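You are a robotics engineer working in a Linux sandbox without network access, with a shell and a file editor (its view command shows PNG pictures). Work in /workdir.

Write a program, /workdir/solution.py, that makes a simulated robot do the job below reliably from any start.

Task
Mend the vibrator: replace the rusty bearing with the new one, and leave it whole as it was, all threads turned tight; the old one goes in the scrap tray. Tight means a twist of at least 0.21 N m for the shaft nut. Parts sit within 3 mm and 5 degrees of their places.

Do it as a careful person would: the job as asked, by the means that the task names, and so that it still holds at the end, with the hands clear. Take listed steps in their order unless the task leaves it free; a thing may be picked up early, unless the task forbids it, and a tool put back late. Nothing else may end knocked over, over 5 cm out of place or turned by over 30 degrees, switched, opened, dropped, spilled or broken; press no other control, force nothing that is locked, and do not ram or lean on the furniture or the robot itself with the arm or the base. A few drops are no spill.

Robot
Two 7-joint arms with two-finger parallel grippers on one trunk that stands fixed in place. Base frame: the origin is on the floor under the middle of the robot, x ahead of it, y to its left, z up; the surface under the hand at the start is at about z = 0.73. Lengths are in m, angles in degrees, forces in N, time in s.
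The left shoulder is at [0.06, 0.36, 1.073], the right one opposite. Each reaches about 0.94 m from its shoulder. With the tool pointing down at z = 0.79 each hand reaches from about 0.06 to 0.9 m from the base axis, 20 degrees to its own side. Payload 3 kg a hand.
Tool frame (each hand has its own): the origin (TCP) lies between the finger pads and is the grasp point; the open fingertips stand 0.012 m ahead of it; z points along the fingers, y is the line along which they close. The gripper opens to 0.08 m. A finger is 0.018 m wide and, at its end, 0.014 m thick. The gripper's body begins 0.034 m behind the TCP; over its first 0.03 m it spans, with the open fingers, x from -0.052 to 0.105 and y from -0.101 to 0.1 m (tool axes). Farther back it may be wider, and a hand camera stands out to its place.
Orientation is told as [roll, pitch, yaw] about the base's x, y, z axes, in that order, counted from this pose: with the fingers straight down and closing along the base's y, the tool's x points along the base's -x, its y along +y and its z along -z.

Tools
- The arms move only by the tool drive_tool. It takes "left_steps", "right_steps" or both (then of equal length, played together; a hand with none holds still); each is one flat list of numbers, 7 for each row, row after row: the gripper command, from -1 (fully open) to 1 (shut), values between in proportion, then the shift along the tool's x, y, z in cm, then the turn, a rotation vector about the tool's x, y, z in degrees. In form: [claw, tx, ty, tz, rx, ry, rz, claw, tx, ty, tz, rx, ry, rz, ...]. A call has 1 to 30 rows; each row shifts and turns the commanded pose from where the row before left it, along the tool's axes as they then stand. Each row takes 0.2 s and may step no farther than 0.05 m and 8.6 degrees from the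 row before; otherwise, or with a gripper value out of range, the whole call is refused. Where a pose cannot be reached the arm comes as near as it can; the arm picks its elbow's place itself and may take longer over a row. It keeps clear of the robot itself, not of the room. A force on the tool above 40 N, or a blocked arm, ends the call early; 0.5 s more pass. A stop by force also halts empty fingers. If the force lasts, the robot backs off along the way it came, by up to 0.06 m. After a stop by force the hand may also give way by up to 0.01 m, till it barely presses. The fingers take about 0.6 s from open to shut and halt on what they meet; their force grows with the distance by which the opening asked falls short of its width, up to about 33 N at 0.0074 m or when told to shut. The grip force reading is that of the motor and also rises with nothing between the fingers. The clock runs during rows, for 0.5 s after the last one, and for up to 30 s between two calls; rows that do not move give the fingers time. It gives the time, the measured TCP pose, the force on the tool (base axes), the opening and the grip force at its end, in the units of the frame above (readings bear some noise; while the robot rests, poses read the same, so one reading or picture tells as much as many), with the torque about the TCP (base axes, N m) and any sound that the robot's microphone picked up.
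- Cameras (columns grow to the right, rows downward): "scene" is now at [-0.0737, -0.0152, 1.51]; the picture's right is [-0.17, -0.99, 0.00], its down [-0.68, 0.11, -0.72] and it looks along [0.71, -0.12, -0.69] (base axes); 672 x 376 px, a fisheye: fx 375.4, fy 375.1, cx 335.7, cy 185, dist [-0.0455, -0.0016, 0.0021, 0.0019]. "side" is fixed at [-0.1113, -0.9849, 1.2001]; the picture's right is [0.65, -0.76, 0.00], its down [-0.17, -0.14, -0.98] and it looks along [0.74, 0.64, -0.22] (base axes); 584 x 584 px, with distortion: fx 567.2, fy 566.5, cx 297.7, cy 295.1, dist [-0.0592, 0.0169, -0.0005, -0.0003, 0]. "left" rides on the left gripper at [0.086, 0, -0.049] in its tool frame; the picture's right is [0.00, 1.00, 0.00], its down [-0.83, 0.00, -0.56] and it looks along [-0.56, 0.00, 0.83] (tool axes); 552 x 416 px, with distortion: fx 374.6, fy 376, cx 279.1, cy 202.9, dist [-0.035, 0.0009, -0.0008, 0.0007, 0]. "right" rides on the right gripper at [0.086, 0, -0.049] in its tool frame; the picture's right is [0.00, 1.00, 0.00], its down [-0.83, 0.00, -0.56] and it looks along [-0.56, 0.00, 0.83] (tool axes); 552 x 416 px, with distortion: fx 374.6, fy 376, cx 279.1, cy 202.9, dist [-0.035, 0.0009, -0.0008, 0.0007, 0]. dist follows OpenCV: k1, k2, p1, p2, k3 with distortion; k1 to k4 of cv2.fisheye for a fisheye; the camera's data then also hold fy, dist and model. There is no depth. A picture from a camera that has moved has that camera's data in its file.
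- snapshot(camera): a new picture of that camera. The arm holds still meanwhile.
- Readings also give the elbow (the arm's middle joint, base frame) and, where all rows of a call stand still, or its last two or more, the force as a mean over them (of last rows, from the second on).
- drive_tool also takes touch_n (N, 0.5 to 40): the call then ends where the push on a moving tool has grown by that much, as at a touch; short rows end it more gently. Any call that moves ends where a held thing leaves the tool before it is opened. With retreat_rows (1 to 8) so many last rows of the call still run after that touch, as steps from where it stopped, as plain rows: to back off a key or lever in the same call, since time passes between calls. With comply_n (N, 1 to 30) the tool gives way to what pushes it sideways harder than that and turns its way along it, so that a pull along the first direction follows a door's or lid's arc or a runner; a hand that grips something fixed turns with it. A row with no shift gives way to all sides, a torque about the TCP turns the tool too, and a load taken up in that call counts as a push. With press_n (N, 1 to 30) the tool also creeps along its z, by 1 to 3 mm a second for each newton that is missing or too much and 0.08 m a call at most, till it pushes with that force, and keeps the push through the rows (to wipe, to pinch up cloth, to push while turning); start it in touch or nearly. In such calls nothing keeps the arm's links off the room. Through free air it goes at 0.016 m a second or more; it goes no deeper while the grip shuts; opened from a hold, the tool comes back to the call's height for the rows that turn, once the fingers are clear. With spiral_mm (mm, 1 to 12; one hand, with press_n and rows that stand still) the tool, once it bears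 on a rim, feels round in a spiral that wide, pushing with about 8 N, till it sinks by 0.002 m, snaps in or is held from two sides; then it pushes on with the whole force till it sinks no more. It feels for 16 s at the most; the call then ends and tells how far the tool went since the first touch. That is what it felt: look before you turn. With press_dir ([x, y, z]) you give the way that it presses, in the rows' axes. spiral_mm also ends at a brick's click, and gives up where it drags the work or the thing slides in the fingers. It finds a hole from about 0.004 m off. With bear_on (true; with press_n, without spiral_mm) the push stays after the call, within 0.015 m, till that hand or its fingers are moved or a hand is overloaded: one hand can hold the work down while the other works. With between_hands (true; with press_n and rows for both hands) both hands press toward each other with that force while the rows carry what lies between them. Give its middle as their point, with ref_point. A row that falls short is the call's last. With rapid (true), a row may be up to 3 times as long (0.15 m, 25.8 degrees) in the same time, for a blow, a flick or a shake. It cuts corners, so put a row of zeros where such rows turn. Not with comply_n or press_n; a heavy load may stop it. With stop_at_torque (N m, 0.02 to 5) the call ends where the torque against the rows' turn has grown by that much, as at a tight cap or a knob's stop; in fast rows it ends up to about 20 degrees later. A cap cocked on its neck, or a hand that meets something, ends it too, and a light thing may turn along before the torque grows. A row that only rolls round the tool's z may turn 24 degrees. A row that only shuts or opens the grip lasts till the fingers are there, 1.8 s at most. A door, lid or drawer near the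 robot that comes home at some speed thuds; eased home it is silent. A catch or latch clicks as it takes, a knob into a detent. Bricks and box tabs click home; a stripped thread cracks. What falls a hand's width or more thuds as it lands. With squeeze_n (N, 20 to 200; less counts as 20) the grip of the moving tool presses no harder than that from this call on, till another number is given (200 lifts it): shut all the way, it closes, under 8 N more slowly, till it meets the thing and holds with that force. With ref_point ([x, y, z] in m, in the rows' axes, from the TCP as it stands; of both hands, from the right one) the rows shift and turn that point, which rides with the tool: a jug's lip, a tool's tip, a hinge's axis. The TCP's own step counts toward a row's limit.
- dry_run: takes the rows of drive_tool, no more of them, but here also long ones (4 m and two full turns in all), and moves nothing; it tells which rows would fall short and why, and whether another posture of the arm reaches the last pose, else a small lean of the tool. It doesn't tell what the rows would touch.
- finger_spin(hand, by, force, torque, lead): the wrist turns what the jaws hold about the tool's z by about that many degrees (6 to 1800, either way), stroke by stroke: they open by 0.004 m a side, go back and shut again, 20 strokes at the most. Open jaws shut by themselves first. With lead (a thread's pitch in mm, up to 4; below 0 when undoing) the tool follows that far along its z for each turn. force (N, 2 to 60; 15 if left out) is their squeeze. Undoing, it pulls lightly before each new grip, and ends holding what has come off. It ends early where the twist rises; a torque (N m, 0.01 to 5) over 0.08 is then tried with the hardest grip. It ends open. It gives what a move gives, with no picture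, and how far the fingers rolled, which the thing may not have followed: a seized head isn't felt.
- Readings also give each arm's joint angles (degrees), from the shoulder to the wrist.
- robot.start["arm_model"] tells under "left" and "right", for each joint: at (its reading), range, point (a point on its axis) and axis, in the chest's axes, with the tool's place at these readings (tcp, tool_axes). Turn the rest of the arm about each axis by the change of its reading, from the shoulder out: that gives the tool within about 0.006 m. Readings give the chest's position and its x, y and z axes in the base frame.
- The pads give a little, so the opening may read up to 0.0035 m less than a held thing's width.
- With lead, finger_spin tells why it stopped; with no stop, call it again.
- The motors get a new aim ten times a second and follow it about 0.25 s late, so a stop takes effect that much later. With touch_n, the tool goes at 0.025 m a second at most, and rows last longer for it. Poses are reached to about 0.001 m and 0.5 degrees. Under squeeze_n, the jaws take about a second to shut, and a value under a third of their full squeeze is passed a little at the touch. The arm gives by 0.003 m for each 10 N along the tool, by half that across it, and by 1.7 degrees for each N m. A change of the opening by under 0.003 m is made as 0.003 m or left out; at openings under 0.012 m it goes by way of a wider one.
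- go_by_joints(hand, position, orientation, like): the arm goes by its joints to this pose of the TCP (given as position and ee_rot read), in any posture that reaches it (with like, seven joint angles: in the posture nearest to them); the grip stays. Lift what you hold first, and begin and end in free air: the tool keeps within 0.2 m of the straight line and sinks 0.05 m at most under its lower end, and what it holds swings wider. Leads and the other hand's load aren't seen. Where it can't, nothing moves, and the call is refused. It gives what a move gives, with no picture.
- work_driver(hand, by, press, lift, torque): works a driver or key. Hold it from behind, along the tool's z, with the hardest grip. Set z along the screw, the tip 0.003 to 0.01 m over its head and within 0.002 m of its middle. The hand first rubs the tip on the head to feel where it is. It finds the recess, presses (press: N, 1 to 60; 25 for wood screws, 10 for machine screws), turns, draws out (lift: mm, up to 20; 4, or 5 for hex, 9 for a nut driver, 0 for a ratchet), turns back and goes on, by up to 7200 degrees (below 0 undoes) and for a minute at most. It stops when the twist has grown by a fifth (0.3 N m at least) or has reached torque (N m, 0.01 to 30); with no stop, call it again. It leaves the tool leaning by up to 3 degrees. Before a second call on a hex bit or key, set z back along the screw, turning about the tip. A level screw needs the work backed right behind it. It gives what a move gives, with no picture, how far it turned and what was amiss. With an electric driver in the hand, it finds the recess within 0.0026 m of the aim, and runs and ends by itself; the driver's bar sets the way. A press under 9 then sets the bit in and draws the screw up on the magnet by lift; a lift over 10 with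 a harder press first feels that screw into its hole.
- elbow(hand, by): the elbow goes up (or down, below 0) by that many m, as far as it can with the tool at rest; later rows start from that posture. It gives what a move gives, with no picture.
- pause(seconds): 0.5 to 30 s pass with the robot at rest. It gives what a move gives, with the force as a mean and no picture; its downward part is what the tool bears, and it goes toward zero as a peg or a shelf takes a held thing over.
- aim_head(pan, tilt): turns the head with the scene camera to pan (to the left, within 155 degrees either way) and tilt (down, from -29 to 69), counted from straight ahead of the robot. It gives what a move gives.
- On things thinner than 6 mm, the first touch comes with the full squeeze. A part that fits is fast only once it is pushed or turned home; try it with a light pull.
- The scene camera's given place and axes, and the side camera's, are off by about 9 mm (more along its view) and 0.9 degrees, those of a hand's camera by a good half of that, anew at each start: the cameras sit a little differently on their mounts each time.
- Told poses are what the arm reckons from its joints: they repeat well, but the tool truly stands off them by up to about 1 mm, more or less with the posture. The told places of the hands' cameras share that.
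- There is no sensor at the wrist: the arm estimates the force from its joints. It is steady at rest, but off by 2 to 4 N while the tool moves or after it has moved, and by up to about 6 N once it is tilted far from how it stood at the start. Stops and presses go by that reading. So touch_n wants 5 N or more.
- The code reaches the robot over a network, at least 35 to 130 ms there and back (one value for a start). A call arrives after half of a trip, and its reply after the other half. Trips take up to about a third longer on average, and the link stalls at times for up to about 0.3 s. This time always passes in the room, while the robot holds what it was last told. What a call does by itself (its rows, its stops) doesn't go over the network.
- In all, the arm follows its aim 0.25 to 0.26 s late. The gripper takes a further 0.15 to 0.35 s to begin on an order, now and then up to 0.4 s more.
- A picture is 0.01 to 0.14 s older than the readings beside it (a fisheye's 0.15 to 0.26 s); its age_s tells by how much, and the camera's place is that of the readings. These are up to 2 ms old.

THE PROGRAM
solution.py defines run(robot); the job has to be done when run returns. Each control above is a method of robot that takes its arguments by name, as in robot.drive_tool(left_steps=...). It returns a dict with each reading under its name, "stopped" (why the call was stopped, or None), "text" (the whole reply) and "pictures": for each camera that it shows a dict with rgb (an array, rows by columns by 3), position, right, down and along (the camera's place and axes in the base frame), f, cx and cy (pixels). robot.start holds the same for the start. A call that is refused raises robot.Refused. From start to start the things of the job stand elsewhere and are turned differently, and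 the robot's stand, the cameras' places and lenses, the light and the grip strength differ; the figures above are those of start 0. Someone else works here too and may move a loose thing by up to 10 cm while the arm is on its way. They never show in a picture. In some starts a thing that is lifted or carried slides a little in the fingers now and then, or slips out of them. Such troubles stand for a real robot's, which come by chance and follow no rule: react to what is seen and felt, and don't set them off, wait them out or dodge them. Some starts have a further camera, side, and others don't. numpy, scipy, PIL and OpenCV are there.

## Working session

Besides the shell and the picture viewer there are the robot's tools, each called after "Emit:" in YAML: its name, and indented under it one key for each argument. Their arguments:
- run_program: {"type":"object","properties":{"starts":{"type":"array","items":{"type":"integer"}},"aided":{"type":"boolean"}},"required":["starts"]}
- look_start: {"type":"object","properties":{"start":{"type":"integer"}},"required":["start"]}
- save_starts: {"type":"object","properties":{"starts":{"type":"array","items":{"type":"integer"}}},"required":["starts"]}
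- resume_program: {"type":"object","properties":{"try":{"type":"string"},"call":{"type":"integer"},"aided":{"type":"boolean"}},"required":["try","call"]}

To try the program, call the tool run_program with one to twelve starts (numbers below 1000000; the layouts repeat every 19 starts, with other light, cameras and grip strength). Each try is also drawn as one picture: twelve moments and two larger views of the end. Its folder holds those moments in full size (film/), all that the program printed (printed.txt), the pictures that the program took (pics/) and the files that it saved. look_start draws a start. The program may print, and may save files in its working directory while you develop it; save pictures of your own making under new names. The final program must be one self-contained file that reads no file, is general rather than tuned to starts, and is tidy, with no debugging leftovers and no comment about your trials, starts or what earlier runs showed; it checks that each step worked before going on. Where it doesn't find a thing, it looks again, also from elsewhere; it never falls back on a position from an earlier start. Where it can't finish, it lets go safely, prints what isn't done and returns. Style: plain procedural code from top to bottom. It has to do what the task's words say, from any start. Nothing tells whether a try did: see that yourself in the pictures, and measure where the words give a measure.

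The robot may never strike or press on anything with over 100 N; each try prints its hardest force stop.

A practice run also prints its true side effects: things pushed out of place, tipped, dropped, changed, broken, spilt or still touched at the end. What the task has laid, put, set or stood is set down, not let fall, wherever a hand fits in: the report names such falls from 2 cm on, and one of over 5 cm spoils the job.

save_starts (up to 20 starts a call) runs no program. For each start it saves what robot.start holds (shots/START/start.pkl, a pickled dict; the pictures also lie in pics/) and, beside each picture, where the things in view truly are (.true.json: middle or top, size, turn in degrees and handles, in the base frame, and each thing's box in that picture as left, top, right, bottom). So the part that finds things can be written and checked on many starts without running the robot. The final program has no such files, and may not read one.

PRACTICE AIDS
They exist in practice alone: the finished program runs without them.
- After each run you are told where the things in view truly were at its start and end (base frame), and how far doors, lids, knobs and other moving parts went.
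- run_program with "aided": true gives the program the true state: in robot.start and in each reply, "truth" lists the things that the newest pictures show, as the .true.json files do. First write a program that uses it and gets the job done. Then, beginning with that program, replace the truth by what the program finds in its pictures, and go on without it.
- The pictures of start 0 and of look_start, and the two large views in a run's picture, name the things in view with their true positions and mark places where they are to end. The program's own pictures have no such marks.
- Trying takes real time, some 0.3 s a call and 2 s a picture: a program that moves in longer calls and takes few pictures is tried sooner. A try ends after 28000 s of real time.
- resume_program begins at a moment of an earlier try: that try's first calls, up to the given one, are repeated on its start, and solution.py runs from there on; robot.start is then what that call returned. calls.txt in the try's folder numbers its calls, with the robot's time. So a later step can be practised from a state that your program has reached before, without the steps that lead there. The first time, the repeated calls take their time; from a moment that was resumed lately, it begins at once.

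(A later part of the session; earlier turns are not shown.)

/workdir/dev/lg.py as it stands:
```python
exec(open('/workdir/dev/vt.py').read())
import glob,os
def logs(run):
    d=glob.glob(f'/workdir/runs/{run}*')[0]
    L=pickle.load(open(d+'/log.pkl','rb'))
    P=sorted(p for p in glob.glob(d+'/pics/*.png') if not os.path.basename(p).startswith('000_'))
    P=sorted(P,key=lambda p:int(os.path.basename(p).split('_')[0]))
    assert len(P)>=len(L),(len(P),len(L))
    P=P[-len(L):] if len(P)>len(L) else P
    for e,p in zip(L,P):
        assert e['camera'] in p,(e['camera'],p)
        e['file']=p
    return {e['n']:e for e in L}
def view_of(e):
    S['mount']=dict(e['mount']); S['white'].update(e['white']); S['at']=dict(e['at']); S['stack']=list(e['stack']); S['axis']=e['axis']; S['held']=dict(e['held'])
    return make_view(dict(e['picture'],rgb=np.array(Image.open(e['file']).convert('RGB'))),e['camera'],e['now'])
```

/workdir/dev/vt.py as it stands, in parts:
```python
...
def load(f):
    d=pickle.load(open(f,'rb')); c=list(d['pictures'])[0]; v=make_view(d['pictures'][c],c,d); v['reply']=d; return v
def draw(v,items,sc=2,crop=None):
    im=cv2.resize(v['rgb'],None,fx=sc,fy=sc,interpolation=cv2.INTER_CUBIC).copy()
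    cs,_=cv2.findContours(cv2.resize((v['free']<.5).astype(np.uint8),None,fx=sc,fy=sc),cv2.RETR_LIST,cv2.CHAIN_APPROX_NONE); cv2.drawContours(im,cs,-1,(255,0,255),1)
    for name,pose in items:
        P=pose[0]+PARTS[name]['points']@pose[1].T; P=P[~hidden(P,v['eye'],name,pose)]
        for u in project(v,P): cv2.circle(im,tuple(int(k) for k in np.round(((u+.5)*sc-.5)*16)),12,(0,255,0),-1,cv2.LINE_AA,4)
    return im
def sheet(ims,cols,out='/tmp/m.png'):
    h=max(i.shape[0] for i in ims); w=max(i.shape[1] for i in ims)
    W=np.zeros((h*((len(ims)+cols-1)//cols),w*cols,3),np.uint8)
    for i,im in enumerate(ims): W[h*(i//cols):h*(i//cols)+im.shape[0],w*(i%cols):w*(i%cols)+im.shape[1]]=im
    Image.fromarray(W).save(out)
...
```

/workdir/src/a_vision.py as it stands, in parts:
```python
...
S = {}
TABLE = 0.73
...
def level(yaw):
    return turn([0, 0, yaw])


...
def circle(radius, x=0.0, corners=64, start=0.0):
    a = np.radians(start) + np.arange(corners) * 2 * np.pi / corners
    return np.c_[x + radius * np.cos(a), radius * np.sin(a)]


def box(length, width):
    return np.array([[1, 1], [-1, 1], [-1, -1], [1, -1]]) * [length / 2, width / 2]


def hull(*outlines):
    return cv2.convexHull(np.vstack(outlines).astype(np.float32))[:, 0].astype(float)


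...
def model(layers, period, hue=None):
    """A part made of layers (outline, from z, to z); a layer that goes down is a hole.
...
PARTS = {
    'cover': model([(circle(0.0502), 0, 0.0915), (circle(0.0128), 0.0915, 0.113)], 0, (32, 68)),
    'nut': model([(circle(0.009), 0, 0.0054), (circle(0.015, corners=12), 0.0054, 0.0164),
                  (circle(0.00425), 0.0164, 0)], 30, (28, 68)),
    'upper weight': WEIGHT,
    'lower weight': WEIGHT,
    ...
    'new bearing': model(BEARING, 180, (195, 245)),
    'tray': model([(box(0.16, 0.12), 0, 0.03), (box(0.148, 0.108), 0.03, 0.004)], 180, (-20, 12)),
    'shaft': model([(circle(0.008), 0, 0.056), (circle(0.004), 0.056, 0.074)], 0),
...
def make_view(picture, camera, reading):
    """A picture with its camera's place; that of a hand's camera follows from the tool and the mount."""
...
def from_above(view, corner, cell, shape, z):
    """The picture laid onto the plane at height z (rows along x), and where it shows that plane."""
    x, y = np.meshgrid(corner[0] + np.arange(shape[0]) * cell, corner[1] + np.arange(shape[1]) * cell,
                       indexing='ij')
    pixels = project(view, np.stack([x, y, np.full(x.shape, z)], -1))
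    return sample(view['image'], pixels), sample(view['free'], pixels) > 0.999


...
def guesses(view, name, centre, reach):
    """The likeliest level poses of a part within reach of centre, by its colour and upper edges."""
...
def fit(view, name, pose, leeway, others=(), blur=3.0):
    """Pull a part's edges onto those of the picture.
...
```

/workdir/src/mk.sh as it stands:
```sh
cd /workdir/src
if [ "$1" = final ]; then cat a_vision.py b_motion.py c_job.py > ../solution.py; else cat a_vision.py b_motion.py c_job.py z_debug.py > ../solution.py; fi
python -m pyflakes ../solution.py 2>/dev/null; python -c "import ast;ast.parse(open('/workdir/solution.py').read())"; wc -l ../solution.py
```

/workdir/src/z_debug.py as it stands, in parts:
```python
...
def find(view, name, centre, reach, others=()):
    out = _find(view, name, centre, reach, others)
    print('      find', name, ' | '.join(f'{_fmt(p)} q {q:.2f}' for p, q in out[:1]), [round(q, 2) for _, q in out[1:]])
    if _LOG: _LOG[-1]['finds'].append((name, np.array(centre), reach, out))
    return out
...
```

View /tmp/m.png

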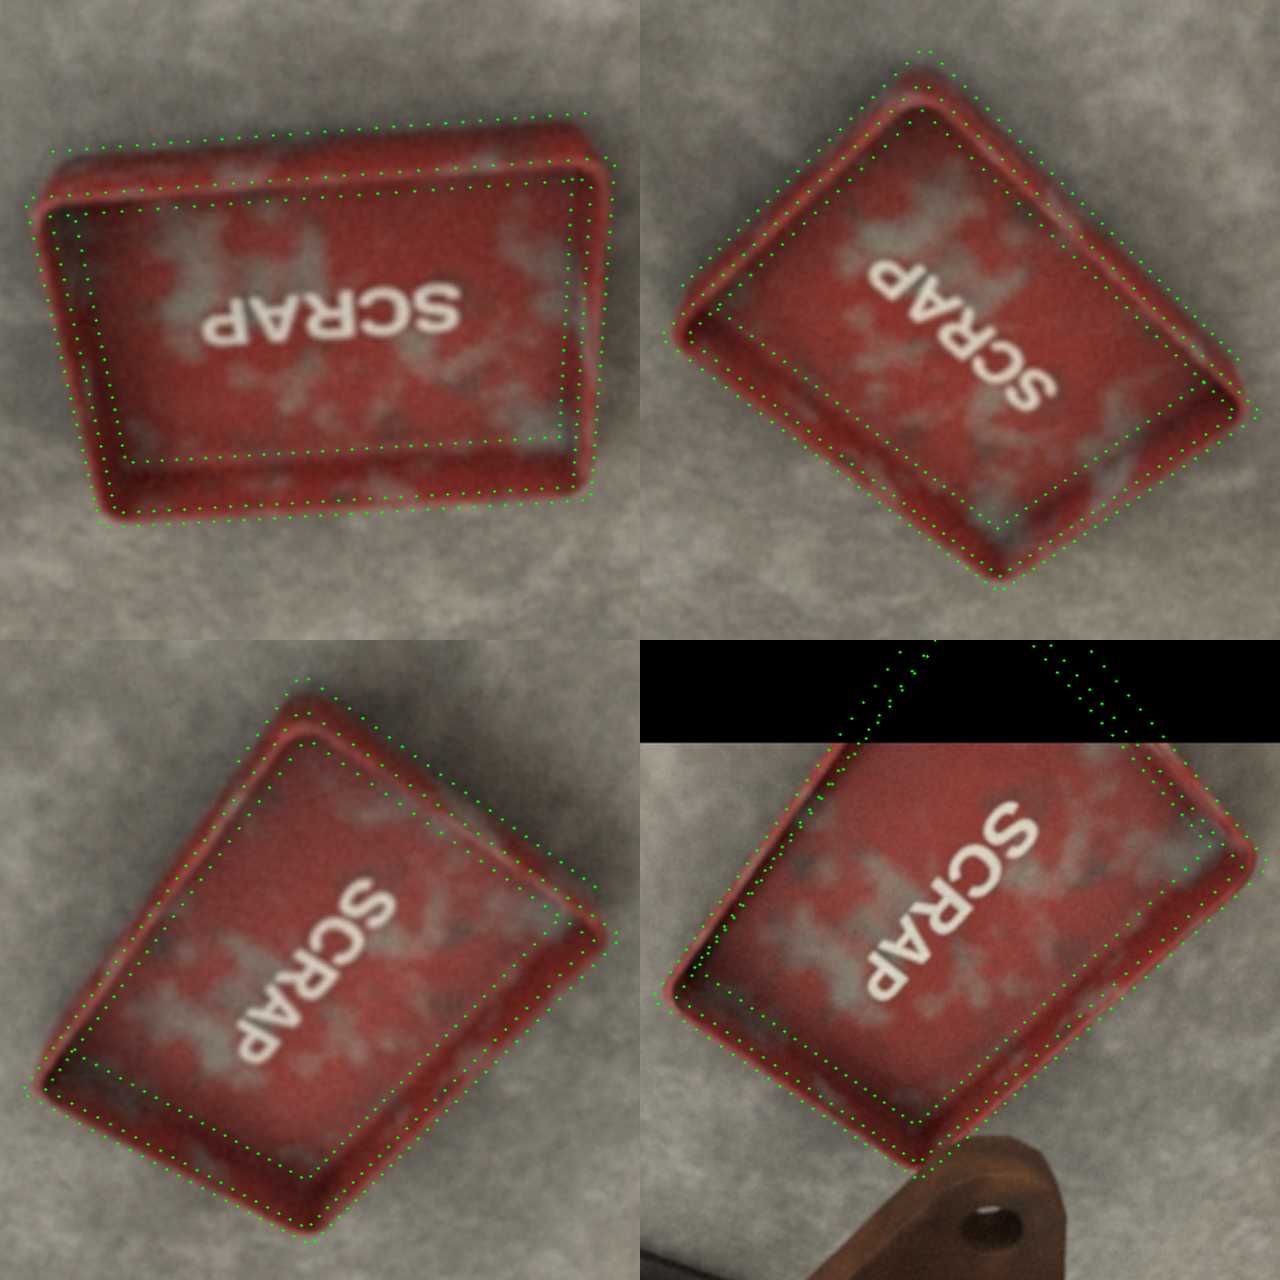

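```bash
cd /workdir; cat > /tmp/a.py <<'E'
exec(open('/workdir/dev/lg.py').read())
L=logs('012')
V=[view_of(L[n]) for n in (173,175,177,180,184,188,190,203)]
def rbox(l,w,r): return hull(*[circle(r,corners=16)+c for c in box(l-2*r,w-2*r)])
def mk(x):
    l,w,r,foot,wall,h=x/1000
    return model([(rbox(l-foot,w-foot,r),0,0),(rbox(l,w,r),h,h),(rbox(l-2*wall,w-2*wall,max(r-wall,.001)),h,0.004)],180,(-20,12))
def mk2(x):
    l,w,r,foot,wall,h=x/1000
    return model([(rbox(l,w,r),0,h),(rbox(l-2*wall,w-2*wall,max(r-wall,.001)),h,0.004)],180,(-20,12))
for mkk in (mk,mk2):
  x=np.array([158,118,8,4,3,30.])
  def sc(x):
    PARTS['tray']=mkk(x)
    return np.mean([fit(v,'tray',(np.array([.778,.143,.73]),level(78)),[3,3,0,0,0,4])[1] for v in V])
  best=sc(x)
  for it in range(2):
    for k in range(6):
        for s in (1,-1):
            while True:
                y=x.copy(); y[k]+=s; 
                if y[k]<0.5: break
                b=sc(y)
                if b>best: best,x=b,y
                else: break
    print(x,best)
  PARTS['tray']=mkk(x)
  print([(np.round(f[0][0]*1000,1).tolist(),round(f[1],2)) for f in [fit(v,'tray',(np.array([.778,.143,.73]),level(78)),[3,3,0,0,0,4]) for v in V]])
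E
python /tmp/a.py; python - <<'E'
import json,glob
for s in range(19):
    for f in glob.glob(f'/workdir/shots/{s}/pics/*scene*.true.json'):
        d=json.load(open(f)); t=d if isinstance(d,list) else d.get('things',d)
        print(s,[(x['name'],x.get('size')) for x in t if 'tray' in x['name'] or 'bearing' in x['name']])
E
```

```text
[160. 121.   8.   2.   3.  28.] 0.5596382496361183
[161. 121.  10.   1.   3.  28.] 0.5759943035169117
[([778.5, 142.0, 730.0], 0.51), ([778.4, 143.0, 730.0], 0.53), ([778.0, 141.7, 730.0], 0.52), ([778.5, 143.3, 730.0], 0.65), ([778.2, 143.3, 730.0], 0.65), ([777.7, 144.3, 730.0], 0.63), ([778.6, 142.0, 730.0], 0.61), ([778.2, 142.5, 730.0], 0.49)]
[158. 120.   8.   4.   1.  31.] 0.5515153066737613
[158. 120.   8.   4.   1.  31.] 0.5515153066737613
[([776.1, 144.0, 730.0], 0.5), ([776.6, 143.4, 730.0], 0.51), ([777.1, 144.5, 730.0], 0.53), ([776.9, 143.6, 730.0], 0.62), ([776.6, 143.4, 730.0], 0.62), ([776.2, 143.3, 730.0], 0.58), ([776.2, 143.7, 730.0], 0.62), ([777.5, 144.3, 730.0], 0.43)]
0 [('new bearing', [0.08, 0.042, 0.02]), ('scrap tray', [0.148, 0.108])]
1 [('new bearing', [0.08, 0.042, 0.02]), ('scrap tray', [0.148, 0.108])]
2 [('new bearing', [0.08, 0.042, 0.02]), ('scrap tray', [0.148, 0.108])]
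3 [('new bearing', [0.08, 0.042, 0.02]), ('scrap tray', [0.148, 0.108])]
4 [('new bearing', [0.08, 0.042, 0.02]), ('scrap tray', [0.148, 0.108])]
5 [('new bearing', [0.08, 0.042, 0.02]), ('scrap tray', [0.148, 0.108]), ('scrap tray', [0.16, 0.12, 0.03])]
6 [('new bearing', [0.08, 0.042, 0.02]), ('scrap tray', [0.148, 0.108])]
7 [('new bearing', [0.08, 0.042, 0.02]), ('scrap tray', [0.148, 0.108])]
8 [('new bearing', [0.08, 0.042, 0.02]), ('scrap tray', [0.148, 0.108])]
9 [('new bearing', [0.08, 0.042, 0.02]), ('scrap tray', [0.148, 0.108]), ('scrap tray', [0.16, 0.12, 0.03])]
10 [('new bearing', [0.08, 0.042, 0.02]), ('scrap tray', [0.148, 0.108])]
11 [('new bearing', [0.08, 0.042, 0.02]), ('scrap tray', [0.148, 0.108])]
12 [('new bearing', [0.08, 0.042, 0.02]), ('scrap tray', [0.148, 0.108])]
13 [('new bearing', [0.08, 0.042, 0.02]), ('scrap tray', [0.148, 0.108])]
14 [('new bearing', [0.08, 0.042, 0.02]), ('scrap tray', [0.148, 0.108])]
15 [('new bearing', [0.08, 0.042, 0.02]), ('scrap tray', [0.148, 0.108])]
16 [('new bearing', [0.08, 0.042, 0.02]), ('scrap tray', [0.148, 0.108])]
17 [('new bearing', [0.08, 0.042, 0.02]), ('scrap tray', [0.148, 0.108])]
18 [('new bearing', [0.08, 0.042, 0.02]), ('scrap tray', [0.148, 0.108])]
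```

```bash
cd /workdir; cat > /tmp/a.py <<'E'
exec(open('/workdir/dev/lg.py').read())
L=logs('012')
V=[view_of(L[n]) for n in (173,175,177,180,184,188,190,203)]
def rbox(l,w,r): return hull(*[circle(r,corners=16)+c for c in box(l-2*r,w-2*r)])
for l,w,h,z0 in ((.16,.12,.029,0),(.16,.12,.029,.002),(.159,.119,.029,.002),(.16,.12,.028,.003),(.16,.12,.03,.003)):
  PARTS['tray']=model([(rbox(l,w,.01),z0,h)],180,(-20,12))
  print([[(np.round(f[0][0][:2]*1000).tolist(),round(f[1],2)) for f in find(v,'tray',np.array([.778,.143,.73]),.15)[:1]]+[round(find(v,'tray',np.array([.778,.143,.73]),.15)[1][1],2)] for v in V])
E
python /tmp/a.py
```

```text
[[([777.0, 143.0], 0.54), 0.39], [([777.0, 142.0], 0.57), 0.31], [([778.0, 143.0], 0.56), 0.32], [([778.0, 143.0], 0.69), 0.37], [([778.0, 143.0], 0.68), 0.37], [([778.0, 145.0], 0.65), 0.34], [([778.0, 143.0], 0.67), 0.44], [([778.0, 143.0], 0.66), 0.41]]
[[([778.0, 143.0], 0.57), 0.35], [([778.0, 142.0], 0.59), 0.31], [([778.0, 143.0], 0.58), 0.32], [([778.0, 143.0], 0.72), 0.36], [([778.0, 143.0], 0.71), 0.37], [([778.0, 144.0], 0.7), 0.34], [([778.0, 143.0], 0.74), 0.42], [([778.0, 143.0], 0.66), 0.41]]
[[([778.0, 144.0], 0.64), 0.35], [([778.0, 144.0], 0.58), 0.3], [([778.0, 143.0], 0.67), 0.33], [([778.0, 144.0], 0.69), 0.35], [([778.0, 143.0], 0.7), 0.36], [([778.0, 144.0], 0.7), 0.41], [([778.0, 143.0], 0.76), 0.31], [([778.0, 144.0], 0.62), 0.32]]
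[[([778.0, 143.0], 0.66), 0.35], [([778.0, 143.0], 0.61), 0.3], [([778.0, 142.0], 0.61), 0.31], [([778.0, 143.0], 0.72), 0.36], [([778.0, 143.0], 0.72), 0.36], [([778.0, 144.0], 0.73), 0.34], [([778.0, 143.0], 0.77), 0.4], [([778.0, 144.0], 0.65), 0.37]]
[[([777.0, 143.0], 0.52), 0.3], [([777.0, 142.0], 0.57), 0.31], [([777.0, 143.0], 0.55), 0.32], [([778.0, 143.0], 0.71), 0.36], [([777.0, 143.0], 0.71), 0.37], [([777.0, 143.0], 0.68), 0.34], [([777.0, 143.0], 0.71), 0.4], [([778.0, 144.0], 0.6), 0.41]]
```

```bash
cd /workdir/src; python - <<'E'
s=open('a_vision.py').read()
s=s.replace("""    'tray': model([(box(0.16, 0.12), 0, 0.03), (box(0.148, 0.108), 0.03, 0.004)], 180, (-20, 12)),""",
"""    'tray': model([(hull(*[circle(0.01) + corner for corner in box(0.1395, 0.0995)]), 0.003, 0.0285)], 180,
                  (-20, 12)),""")
open('a_vision.py','w').write(s)
E
sh mk.sh; cat > /tmp/a.py <<'E'
exec(open('/workdir/dev/vt.py').read())
import json,glob
for s in range(19):
    d=pickle.load(open(f'/workdir/shots/{s}/start.pkl','rb')); v=make_view(d['pictures']['scene'],'scene',d)
    t=json.load(open(glob.glob(f'/workdir/shots/{s}/pics/*scene*.true.json')[0])); t=t if isinstance(t,list) else t.get('things',t)
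    tr=[x for x in t if 'tray' in x['name']][0]; tp=np.array(tr.get('top',tr.get('centre')))
    image, seen = from_above(v, (0.45, -0.35), .005, (100, 140), TABLE); S['white']['scene']=np.median(image[seen],axis=0)
    g=guesses(v,'tray',np.array([.7,0,TABLE]),.55)
    print(s,[(np.round((p[0]-tp)[:2]*1000).tolist(),round(q,2)) for p,q in g[:2]])
E
python /tmp/a.py
```

```text
1237 ../solution.py
0 [([-1.0, -1.0], np.float64(0.72)), ([-31.0, 2.0], np.float64(0.52))]
1 [([5.0, -1.0], np.float64(0.79)), ([-26.0, -1.0], np.float64(0.57))]
2 [([-6.0, 23.0], np.float64(0.78)), ([-33.0, 12.0], np.float64(0.76))]
3 [([24.0, 8.0], np.float64(0.7)), ([-7.0, 20.0], np.float64(0.49))]
4 [([-37.0, 9.0], np.float64(0.64)), ([-8.0, 20.0], np.float64(0.61))]
5 [([-13.0, 1.0], np.float64(0.7)), ([-35.0, -18.0], np.float64(0.5))]
6 [([4.0, 10.0], np.float64(0.74)), ([-23.0, -1.0], np.float64(0.58))]
7 [([-28.0, -2.0], np.float64(0.71)), ([-44.0, 24.0], np.float64(0.47))]
8 [([-44.0, 2.0], np.float64(0.8)), ([-71.0, 14.0], np.float64(0.53))]
9 [([-23.0, 9.0], np.float64(0.83)), ([-50.0, -2.0], np.float64(0.72))]
10 [([26.0, 17.0], np.float64(0.76)), ([-2.0, 9.0], np.float64(0.72))]
11 [([-3.0, 11.0], np.float64(0.69)), ([-25.0, -8.0], np.float64(0.5))]
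12 [([-3.0, -1.0], np.float64(0.69)), ([-33.0, -4.0], np.float64(0.54))]
13 [([7.0, 15.0], np.float64(0.72)), ([-23.0, 11.0], np.float64(0.61))]
14 [([29.0, 7.0], np.float64(0.8)), ([-1.0, 4.0], np.float64(0.8))]
15 [([2.0, 10.0], np.float64(0.68)), ([-24.0, -1.0], np.float64(0.55))]
16 [([-16.0, -0.0], np.float64(0.73)), ([-34.0, 23.0], np.float64(0.49))]
17 [([-8.0, 10.0], np.float64(0.69)), ([-38.0, 6.0], np.float64(0.61))]
18 [([21.0, -6.0], np.float64(0.73)), ([-9.0, -6.0], np.float64(0.5))]
```

Emit:
run_program:
  starts: [0]
  aided: true

```text
start 0: the program ran to its end; ended at 211 s after 115 calls; force stops 0; side effects: none; picture: runs/013_start0/film.png
truly, at the start (base frame, m): new bearing middle [0.436, -0.072, 0.74], turned -19.0 degrees; weight cover middle [0.73, -0.15, 0.867], turned -90.0 degrees; scrap tray top [0.778, 0.143, 0.734], turned -102.0 degrees
truly, at the end (base frame, m): new bearing middle [0.433, -0.073, 0.74], turned -20.0 degrees; half-moon weight middle [0.437, -0.038, 0.755], turned -84.0 degrees; half-moon weight middle [0.549, -0.3, 0.736], turned -90.0 degrees; shaft nut middle [0.48, -0.2, 0.738], turned -82.0 degrees; weight cover middle [0.541, -0.5, 0.786], turned -90.0 degrees; scrap tray top [0.778, 0.143, 0.734], turned -102.0 degrees; scrap tray middle [0.778, 0.143, 0.745], turned -102.0 degrees
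7 
#115 [211] move<travel<set_down<take_off r n=6  p [0.5487, -0.0204, 0.8454] e [0.0, 0.5, 90.0] F [0.4, 0.9, -1.4] Mz -0.04 o 0.0 g 23.4 stopped in row 3 (right hand): the held thing left the tool;  is now the measured one heard: thud
Traceback (most recent call last):
  File "solution.py", line 1233, in run
    try: _run(robot)
         ~~~~^^^^^^^
  File "solution.py", line 1173, in run
    take_off(name)
    ~~~~~~~~^^^^^^
  File "solution.py", line 1229, in inner
    return f(*a, **k)
  File "solution.py", line 1036, in take_off
    set_down(name, S['axis'][:2] + ([-0.18, -0.36 * side] if name == 'cover' else [-0.23, -0.14 * side]))
    ~~~~~~~~^^^^^^^^^^^^^^^^^^^^^^^^^^^^^^^^^^^^^^^^^^^^^^^^^^^^^^^^^^^^^^^^^^^^^^^^^^^^^^^^^^^^^^^^^^^^^
  File "solution.py", line 1229, in inner
    return f(*a, **k)
  File "solution.py", line 880, in set_down
    travel(hand, raised(goal, 0.022))
    ~~~~~~^^^^^^^^^^^^^^^^^^^^^^^^^^^
  File "solution.py", line 501, in travel
    move(hand, goal)
    ~~~~^^^^^^^^^^^^
  File "solution.py", line 466, in move
    touched = drive(hand, rows_between(hand, S['aim'][hand], goal, step) + still(hand), **options)
  File "solution.py", line 461, in drive
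    raise RuntimeError(stopped)
RuntimeError: stopped in row 3 (right hand): the held thing left the tool; the commanded pose is now the measured one
Traceback (most recent call last):
  File "solution.py", line 1233, in run
    try: _run(robot)
         ~~~~^^^^^^^
  File "solution.py", line 1173, in run
    take_off(name)
    ~~~~~~~~^^^^^^
  File "solution.py", line 1229, in inner
    return f(*a, **k)
  File "solution.py", line 1036, in take_off
    set_down(name, S['axis'][:2] + ([-0.18, -0.36 * side] if name == 'cover' else [-0.23, -0.14 * side]))
    ~~~~~~~~^^^^^^^^^^^^^^^^^^^^^^^^^^^^^^^^^^^^^^^^^^^^^^^^^^^^^^^^^^^^^^^^^^^^^^^^^^^^^^^^^^^^^^^^^^^^^
  File "solution.py", line 1229, in inner
    return f(*a, **k)
  File "solution.py", line 880, in set_down
    travel(hand, raised(goal, 0.022))
    ~~~~~~^^^^^^^^^^^^^^^^^^^^^^^^^^^
  File "solution.py", line 501, in travel
    move(hand, goal)
    ~~~~^^^^^^^^^^^^
  File "solution.py", line 466, in move
    touched = drive(hand, rows_between(hand, S['aim'][hand], goal, step) + still(hand), **options)
  File "solution.py", line 461, in drive
    raise RuntimeError(stopped)
RuntimeError: stopped in row 3 (right hand): the held thing left the tool; the commanded pose is now the measured one

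END 210.8 calls 115 pics 16 cpu 3
```

```bash
cd /workdir/runs/013_start0; grep -n -A28 "take_off \['lower" printed.txt | cut -c1-250; ls . film; tail -5 calls.txt | cut -c1-400
```

```text
130:== take_off ['lower weight']
131-#103 [192] move<rise<travel<take_off r n=5  p [0.5481, -0.3004, 0.9502] e [0.0, -0.1, 95.0] F [0.7, 0.2, -0.7] Mz 0.04 o 0.0766 g 0.1 
132-#104 [194] move<travel<take_off<run r n=7  p [0.7179, -0.1488, 0.9493] e [0.1, 0.3, 90.0] F [-1.4, 0.5, -1.1] Mz 0.09 o 0.0766 g 0.2 
133-#105 [195] move<travel<take_off<run r n=2  p [0.7178, -0.149, 0.9159] e [0.1, 0.3, 90.0] F [0.5, 0.0, -0.1] Mz 0.0 o 0.0766 g 0.1 
134-#106 [196] move<settle<take_off<run r n=2  p [0.7178, -0.1488, 0.916] e [0.1, 0.3, 90.0] F [0.6, 0.1, -0.1] Mz 0.0 o 0.0766 g 0.1 
135-#107 [197] move<settle<take_off<run r n=2  p [0.7188, -0.1499, 0.9159] e [0.1, 0.3, 90.0] F [-0.6, 1.0, -0.5] Mz 0.02 o 0.0766 g 0.1 
136-#108 [201] move<feel<take_off<run r n=15 {'touch_n': 8} p [0.7189, -0.1498, 0.862] e [0.1, 0.3, 90.0] F [-1.5, -0.1, 0.3] Mz 0.08 o 0.0766 g 0.0 
137-#109 [201] look<take_off<run<run PIC right
138-        T spacer collar [0.73, -0.15, 0.843] -90.0 0
139-        T half-moon weight [0.719, -0.15, 0.855] -90.0 0
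140-      find lower weight [730.2, -149.7, 849.0] yaw 179.8 tilt 0.0 q 0.68 []
141-#110 [202] move<settle<take_off<run r n=2  p [0.719, -0.1498, 0.8621] e [0.1, 0.3, 90.0] F [-1.5, -0.1, 0.2] Mz 0.08 o 0.0766 g 0.1 
142-#111 [204] jaws<close_on<take_off<run r n=2  p [0.7189, -0.1498, 0.862] e [0.1, 0.3, 90.0] F [-1.3, 0.0, 0.1] Mz 0.04 o 0.0524 g 33.2 
143-#112 [207] move<feel<take_off<run r n=11 {'touch_n': 12} p [0.7186, -0.1504, 0.9124] e [0.1, 0.3, 90.0] F [-0.7, -0.1, -2.3] Mz 0.12 o 0.0524 g 33.6 
144-== set_down ['lower weight']
145-#113 [208] move<rise<travel<set_down r n=2  p [0.7193, -0.1498, 0.9508] e [0.1, 0.3, 90.0] F [-0.4, 0.9, -3.4] Mz 0.03 o 0.0524 g 33.0 
146-#114 [210] move<travel<set_down<take_off r n=7  p [0.5486, -0.0203, 0.9504] e [0.1, 0.3, 90.0] F [-0.3, 0.4, -2.9] Mz 0.08 o 0.0524 g 32.7 
147-#115 [211] move<travel<set_down<take_off r n=6  p [0.5487, -0.0204, 0.8454] e [0.0, 0.5, 90.0] F [0.4, 0.9, -1.4] Mz -0.04 o 0.0 g 23.4 stopped in row 3 (right hand): the held thing left the tool;  is now the measured one heard: thud
148-Traceback (most recent call last):
149-  File "solution.py", line 1233, in run
150-    try: _run(robot)
151-         ~~~~^^^^^^^
152-  File "solution.py", line 1173, in run
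153-    take_off(name)
154-    ~~~~~~~~^^^^^^
155-  File "solution.py", line 1229, in inner
156-    return f(*a, **k)
157-  File "solution.py", line 1036, in take_off
158-    set_down(name, S['axis'][:2] + ([-0.18, -0.36 * side] if name == 'cover' else [-0.23, -0.14 * side]))
.:
calls.txt
film
film.png
log.pkl
pics
printed.txt
solution.py
state.pkl

film:
00_0s.png
01_14s.png
02_27s.png
03_45s.png
04_58s.png
05_75s.png
06_91s.png
07_118s.png
08_137s.png
09_164s.png
10_185s.png
11_211s.png
111 203.8 s drive_tool
112 206.6 s drive_tool
113 207.6 s drive_tool
114 209.6 s drive_tool
115 210.8 s drive_tool
```

View /workdir/runs/013_start0/film.png

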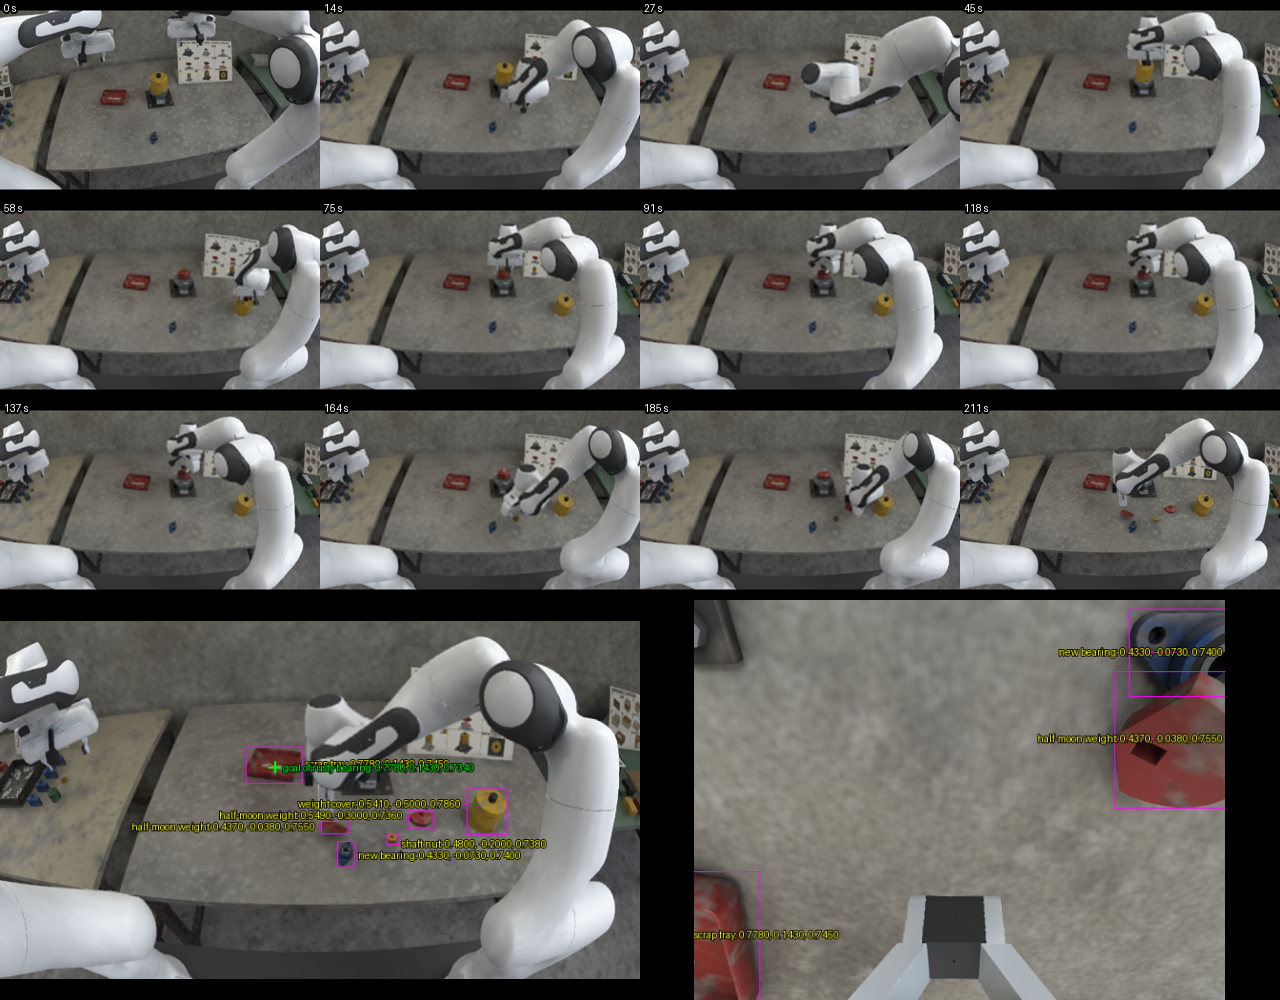

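Emit:
run_program:
  starts: [0,3,6,17]
  aided: true

```text
start 0: the program ran to its end; ended at 37 s after 26 calls; force stops 0; side effects: none; picture: runs/014_start0/film.png
truly, at the start (base frame, m): new bearing middle [0.436, -0.072, 0.74], turned -19.0 degrees; weight cover middle [0.73, -0.15, 0.867], turned -90.0 degrees; scrap tray top [0.778, 0.143, 0.734], turned -102.0 degrees
truly, at the end (base frame, m): new bearing middle [0.436, -0.072, 0.74], turned -19.0 degrees; weight cover middle [0.73, -0.15, 0.867], turned -90.0 degrees; scrap tray top [0.778, 0.143, 0.734], turned -102.0 degrees; scrap tray middle [0.778, 0.143, 0.745], turned -102.0 degrees; leaflet middle [0.928, -0.526, 0.863], turned -94.0 degrees
 0.2, -171.9] F [-0.4, -0.5, 0.4] Mz 0.1 o 0.08 g 0.0 
#14 [21] look<use<survey<run PIC right
        T scrap tray [0.778, 0.143, 0.745] -102.0 0
#15 [24] move<use<survey<run r n=10  p [0.4778, -0.172, 0.8143] e [0.1, 41.8, 137.9] F [-1.9, -2.8, -2.2] Mz 0.29 o 0.08 g 0.0 
#16 [24] look<use<survey<run PIC right
#17 [25] move<use<survey<run r n=5  p [0.466, -0.1615, 0.9338] e [0.1, 41.8, 138.0] F [-0.5, -1.6, -4.7] Mz 0.09 o 0.08 g 0.1 
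#18 [25] look<use<survey<run PIC right
      mount right 0.10 [  1.6   0.3 -12.6] [-0.32  0.36 -0.45]
#19 [27] move<rise<travel<spot_part r n=2  p [0.466, -0.1615, 0.9702] e [0.1, 41.8, 138.0] F [-1.2, -1.8, -2.7] Mz 0.05 o 0.08 g 0.0 
#20 [31] move<travel<spot_part<survey r n=17  p [0.6935, -0.1526, 1.0563] e [0.3, 0.0, 17.9] F [-0.5, 0.7, -1.3] Mz 0.03 o 0.08 g 0.2 
#21 [31] look<spot_part<survey<run PIC right
      find cover [729.6, -149.6, 810.0] yaw 0.0 tilt 0.0 q 0.70 [0.23, 0.23, 0.21]
== take_off ['cover']
#22 [33] move<travel<take_off<run r n=4  p [0.7291, -0.1499, 0.9697] e [-0.1, 0.1, -0.2] F [0.7, -0.5, -1.9] Mz 0.1 o 0.0499 g 0.0 
#23 [34] move<travel<take_off<run r n=2  p [0.7297, -0.1497, 0.9419] e [-0.1, 0.1, -0.1] F [0.1, -0.4, 0.2] Mz -0.02 o 0.0499 g 0.0 
#24 [35] move<settle<take_off<run r n=2  p [0.7298, -0.1497, 0.9421] e [-0.1, 0.0, -0.1] F [0.1, -0.4, 0.4] Mz -0.03 o 0.0499 g 0.0 
#25 [37] move<feel<take_off<run r n=8 {'touch_n': 8} p [0.7291, -0.1496, 0.9163] e [-0.1, 0.1, -0.1] F [-1.6, 0.9, -0.7] Mz 0.06 o 0.0499 g 0.0 
#26 [37] look<take_off<run<run PIC right
      find cover [729.6, -149.5, 810.0] yaw 0.0 tilt 0.0 q 0.43 []
Traceback (most recent call last):
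  File "solution.py", line 1233, in run
    try: _run(robot)
         ~~~~^^^^^^^
  File "solution.py", line 1173, in run
    take_off(name)
    ~~~~~~~~^^^^^^
  File "solution.py", line 1229, in inner
    return f(*a, **k)
  File "solution.py", line 1012, in take_off
    raise RuntimeError(f'the {name} is not to be seen on the motor')
RuntimeError: the cover is not to be seen on the motor
Traceback (most recent call last):
  File "solution.py", line 1233, in run
    try: _run(robot)
         ~~~~^^^^^^^
  File "solution.py", line 1173, in run
    take_off(name)
    ~~~~~~~~^^^^^^
  File "solution.py", line 1229, in inner
    return f(*a, **k)
  File "solution.py", line 1012, in take_off
    raise RuntimeError(f'the {name} is not to be seen on the motor')
RuntimeError: the cover is not to be seen on the motor

END 36.9 calls 26 pics 9 cpu 2

start 3: the program ran to its end; ended at 38 s after 26 calls; force stops 0; side effects: none; picture: runs/014_start3/film.png
truly, at the start (base frame, m): new bearing middle [0.567, 0.204, 0.74], turned -171.0 degrees; weight cover middle [0.68, -0.05, 0.867], turned -90.0 degrees; scrap tray top [0.725, 0.236, 0.734], turned -51.0 degrees
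truly, at the end (base frame, m): new bearing middle [0.567, 0.204, 0.74], turned -171.0 degrees; weight cover middle [0.68, -0.05, 0.867], turned -90.0 degrees; scrap tray top [0.725, 0.236, 0.734], turned -51.0 degrees; scrap tray middle [0.725, 0.236, 0.745], turned -51.0 degrees
0.1, -0.1, -170.1] F [-0.1, -1.5, -1.8] Mz -0.13 o 0.08 g 0.0 
#14 [22] look<use<survey<run PIC right
#15 [24] move<use<survey<run r n=10  p [0.4581, -0.1634, 0.8142] e [0.0, 42.2, 139.9] F [1.4, 2.0, 0.1] Mz -0.15 o 0.08 g 0.1 
#16 [24] look<use<survey<run PIC right
#17 [26] move<use<survey<run r n=5  p [0.4445, -0.1526, 0.9336] e [0.0, 42.1, 140.0] F [0.1, 2.1, 1.1] Mz -0.22 o 0.08 g 0.0 
#18 [26] look<use<survey<run PIC right
      mount right 0.09 [-0.  -1.7  6.8] [ 0.21 -0.03  0.23]
#19 [28] move<rise<travel<spot_part r n=2  p [0.4446, -0.1529, 0.9701] e [0.0, 42.1, 140.0] F [1.0, 2.2, 0.3] Mz -0.2 o 0.08 g 0.0 
#20 [32] move<travel<spot_part<survey r n=17  p [0.6662, -0.0616, 1.0559] e [0.0, 0.0, 26.0] F [-0.9, -0.2, -1.4] Mz -0.07 o 0.08 g 0.1 
#21 [32] look<spot_part<survey<run PIC right
        T scrap tray [0.725, 0.236, 0.745] -51.0 0
      find cover [680.3, -50.0, 810.0] yaw 0.0 tilt 0.0 q 0.54 [0.21, 0.19, 0.13]
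== take_off ['cover']
#22 [34] move<travel<take_off<run r n=5  p [0.6815, -0.0502, 0.9694] e [-0.1, 0.0, -0.2] F [-0.4, 1.7, 0.2] Mz -0.01 o 0.0499 g 0.1 
#23 [35] move<travel<take_off<run r n=2  p [0.6806, -0.0503, 0.9422] e [-0.1, 0.0, -0.1] F [-0.1, -0.8, 1.2] Mz -0.04 o 0.0499 g 0.0 
#24 [36] move<settle<take_off<run r n=2  p [0.6807, -0.0503, 0.942] e [-0.1, 0.0, -0.1] F [-0.1, -0.8, 1.2] Mz -0.05 o 0.0499 g 0.1 
#25 [38] move<feel<take_off<run r n=8 {'touch_n': 8} p [0.681, -0.0502, 0.9166] e [-0.1, 0.0, -0.1] F [0.3, 0.8, 1.7] Mz -0.08 o 0.0499 g 0.0 
#26 [38] look<take_off<run<run PIC right
      find cover [679.7, -50.0, 810.0] yaw 0.0 tilt 0.0 q 0.28 []
Traceback (most recent call last):
  File "solution.py", line 1233, in run
    try: _run(robot)
         ~~~~^^^^^^^
  File "solution.py", line 1173, in run
    take_off(name)
    ~~~~~~~~^^^^^^
  File "solution.py", line 1229, in inner
    return f(*a, **k)
  File "solution.py", line 1012, in take_off
    raise RuntimeError(f'the {name} is not to be seen on the motor')
RuntimeError: the cover is not to be seen on the motor
Traceback (most recent call last):
  File "solution.py", line 1233, in run
    try: _run(robot)
         ~~~~^^^^^^^
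  File "solution.py", line 1173, in run
    take_off(name)
    ~~~~~~~~^^^^^^
  File "solution.py", line 1229, in inner
    return f(*a, **k)
  File "solution.py", line 1012, in take_off
    raise RuntimeError(f'the {name} is not to be seen on the motor')
RuntimeError: the cover is not to be seen on the motor

END 38.1 calls 26 pics 9 cpu 2

start 6: the program ran to its end; ended at 38 s after 27 calls; force stops 0; side effects: none; picture: runs/014_start6/film.png
truly, at the start (base frame, m): new bearing middle [0.553, 0.088, 0.74], turned -109.0 degrees; weight cover middle [0.68, -0.1, 0.867], turned -90.0 degrees; scrap tray top [0.917, 0.103, 0.734], turned -51.0 degrees
truly, at the end (base frame, m): new bearing middle [0.553, 0.088, 0.74], turned -109.0 degrees; weight cover middle [0.68, -0.1, 0.867], turned -90.0 degrees; scrap tray top [0.917, 0.103, 0.734], turned -51.0 degrees; leaflet middle [0.964, -0.286, 0.863], turned -78.0 degrees; scrap tray middle [0.917, 0.103, 0.745], turned -51.0 degrees
=10  p [0.4363, -0.1642, 0.8143] e [-0.1, 42.1, 140.8] F [1.2, -1.8, 1.7] Mz -0.1 o 0.08 g 0.1 
#16 [24] look<use<survey<run PIC right
#17 [26] move<use<survey<run r n=5  p [0.4231, -0.1533, 0.9336] e [-0.1, 42.0, 140.9] F [0.7, -0.1, 0.4] Mz -0.28 o 0.08 g 0.0 
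#18 [26] look<use<survey<run PIC right
      mount right 0.16 [ 0.6 -1.4  0.3] [ 0.05  0.46 -0.09]
#19 [27] move<rise<travel<spot_part r n=2  p [0.4234, -0.1536, 0.9697] e [-0.1, 42.0, 140.9] F [0.3, -0.2, 0.0] Mz -0.47 o 0.08 g 0.1 
#20 [31] move<travel<spot_part<survey r n=17  p [0.6459, -0.0972, 1.0569] e [-0.1, 0.4, 24.1] F [0.6, 1.3, 1.5] Mz -0.09 o 0.08 g 0.2 
#21 [31] look<spot_part<survey<run PIC right
      find cover [679.7, -100.2, 810.0] yaw 0.0 tilt 0.0 q 0.72 [0.23, 0.18, 0.16]
== take_off ['cover']
#22 [33] move<travel<take_off<run r n=5  p [0.6802, -0.0998, 0.9705] e [-0.1, 0.1, -0.2] F [-0.3, 0.7, 0.0] Mz -0.13 o 0.0499 g 0.1 
#23 [34] move<travel<take_off<run r n=2  p [0.68, -0.1006, 0.9424] e [-0.1, 0.1, -0.1] F [0.1, -0.3, 1.3] Mz -0.11 o 0.0499 g 0.1 
#24 [35] move<settle<take_off<run r n=2  p [0.68, -0.1006, 0.9425] e [-0.1, 0.1, -0.1] F [-0.1, -0.3, 1.4] Mz -0.1 o 0.0499 g 0.1 
#25 [36] move<settle<take_off<run r n=2  p [0.6799, -0.0997, 0.9426] e [-0.1, 0.1, -0.1] F [-0.1, -0.8, 0.8] Mz -0.09 o 0.0499 g 0.1 
#26 [38] move<feel<take_off<run r n=8 {'touch_n': 8} p [0.6801, -0.1001, 0.917] e [-0.1, 0.1, -0.1] F [0.4, 0.6, 1.4] Mz 0.06 o 0.0499 g 0.0 
#27 [38] look<take_off<run<run PIC right
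        T scrap tray [0.917, 0.103, 0.745] -51.0 0
      find cover [679.9, -100.1, 810.0] yaw 0.0 tilt 0.0 q 0.44 []
Traceback (most recent call last):
  File "solution.py", line 1233, in run
    try: _run(robot)
         ~~~~^^^^^^^
  File "solution.py", line 1173, in run
    take_off(name)
    ~~~~~~~~^^^^^^
  File "solution.py", line 1229, in inner
    return f(*a, **k)
  File "solution.py", line 1012, in take_off
    raise RuntimeError(f'the {name} is not to be seen on the motor')
RuntimeError: the cover is not to be seen on the motor
Traceback (most recent call last):
  File "solution.py", line 1233, in run
    try: _run(robot)
         ~~~~^^^^^^^
  File "solution.py", line 1173, in run
    take_off(name)
    ~~~~~~~~^^^^^^
  File "solution.py", line 1229, in inner
    return f(*a, **k)
  File "solution.py", line 1012, in take_off
    raise RuntimeError(f'the {name} is not to be seen on the motor')
RuntimeError: the cover is not to be seen on the motor

END 38.2 calls 27 pics 9 cpu 2

start 17: the program ran to its end; ended at 38 s after 28 calls; force stops 0; side effects: none; picture: runs/014_start17/film.png
truly, at the start (base frame, m): new bearing middle [0.549, 0.228, 0.74], turned 84.0 degrees; weight cover middle [0.68, 0.1, 0.867], turned -90.0 degrees; scrap tray top [0.94, 0.226, 0.734], turned -87.0 degrees; leaflet middle [0.879, -0.207, 0.863], turned -74.0 degrees
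truly, at the end (base frame, m): new bearing middle [0.549, 0.228, 0.74], turned 84.0 degrees; weight cover middle [0.68, 0.1, 0.867], turned -90.0 degrees; scrap tray top [0.94, 0.226, 0.734], turned -87.0 degrees; scrap tray middle [0.94, 0.226, 0.745], turned -87.0 degrees; leaflet middle [0.879, -0.207, 0.863], turned -74.0 degrees
rvey<run PIC left
#17 [25] move<use<survey<run l n=5  p [0.4076, 0.1545, 0.9334] e [0.0, 42.2, -141.5] F [-0.1, -1.3, -1.6] Mz 0.19 o 0.0801 g 0.1 
#18 [25] look<use<survey<run PIC left
      mount left 0.21 [-2.2  4.   1.1] [-0.36 -0.33 -0.28]
#19 [26] move<rise<travel<spot_part l n=2  p [0.408, 0.1545, 0.9698] e [0.1, 42.2, -141.5] F [-0.1, -0.9, -2.0] Mz 0.06 o 0.0801 g 0.1 
#20 [30] move<travel<spot_part<survey l n=17  p [0.636, 0.1227, 1.0563] e [-0.1, 0.3, -22.1] F [-1.1, -0.8, -1.4] Mz 0.13 o 0.0801 g 0.1 
#21 [30] look<spot_part<survey<run PIC left
      find cover [679.3, 100.5, 810.0] yaw 0.0 tilt 0.0 q 0.68 [0.21, 0.17, 0.12]
== take_off ['cover']
#22 [32] move<travel<take_off<run l n=4  p [0.6791, 0.0999, 0.9695] e [0.2, 0.0, 0.0] F [-0.4, -0.8, -2.2] Mz -0.13 o 0.0499 g 0.1 
#23 [33] move<travel<take_off<run l n=2  p [0.679, 0.1, 0.9419] e [0.2, 0.0, -0.1] F [-1.1, -1.9, -1.8] Mz -0.12 o 0.0499 g 0.0 
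#24 [34] move<settle<take_off<run l n=2  p [0.679, 0.1, 0.9419] e [0.2, 0.0, -0.1] F [-1.2, -2.2, -2.0] Mz -0.12 o 0.0499 g 0.0 
#25 [35] move<settle<take_off<run l n=2  p [0.679, 0.1, 0.9419] e [0.2, 0.0, -0.1] F [-1.4, -2.0, -1.9] Mz -0.12 o 0.0499 g 0.1 
#26 [36] move<settle<take_off<run l n=2  p [0.679, 0.1, 0.9419] e [0.2, 0.0, -0.1] F [-1.3, -1.8, -2.0] Mz -0.13 o 0.0499 g 0.0 
#27 [38] move<feel<take_off<run l n=8 {'touch_n': 8} p [0.6796, 0.101, 0.9167] e [0.2, 0.0, -0.1] F [-0.9, 0.6, 0.1] Mz 0.01 o 0.0499 g 0.0 
#28 [38] look<take_off<run<run PIC left
        T scrap tray [0.94, 0.226, 0.745] -87.0 0
      find cover [679.8, 100.5, 810.0] yaw 0.0 tilt 0.0 q 0.42 []
Traceback (most recent call last):
  File "solution.py", line 1233, in run
    try: _run(robot)
         ~~~~^^^^^^^
  File "solution.py", line 1173, in run
    take_off(name)
    ~~~~~~~~^^^^^^
  File "solution.py", line 1229, in inner
    return f(*a, **k)
  File "solution.py", line 1012, in take_off
    raise RuntimeError(f'the {name} is not to be seen on the motor')
RuntimeError: the cover is not to be seen on the motor
Traceback (most recent call last):
  File "solution.py", line 1233, in run
    try: _run(robot)
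         ~~~~^^^^^^^
  File "solution.py", line 1173, in run
    take_off(name)
    ~~~~~~~~^^^^^^
  File "solution.py", line 1229, in inner
    return f(*a, **k)
  File "solution.py", line 1012, in take_off
    raise RuntimeError(f'the {name} is not to be seen on the motor')
RuntimeError: the cover is not to be seen on the motor

END 38.1 calls 28 pics 9 cpu 2
```

```bash
cd /workdir; cat > /tmp/a.py <<'E'
exec(open('/workdir/dev/lg.py').read())
ims=[]
for r,ax in (('014_start0',(.73,-.15)),('014_start3',(.68,-.05)),('014_start17',(.68,.1))):
    L=logs(r)
    for n in sorted(L)[-2:]:
        e=L[n]; v=view_of(e); ims.append(draw(v,[('cover',(np.r_[ax,.81],np.eye(3)))],sc=1.2))
sheet(ims,2)
E
python /tmp/a.py
```

```text
(no output)
```

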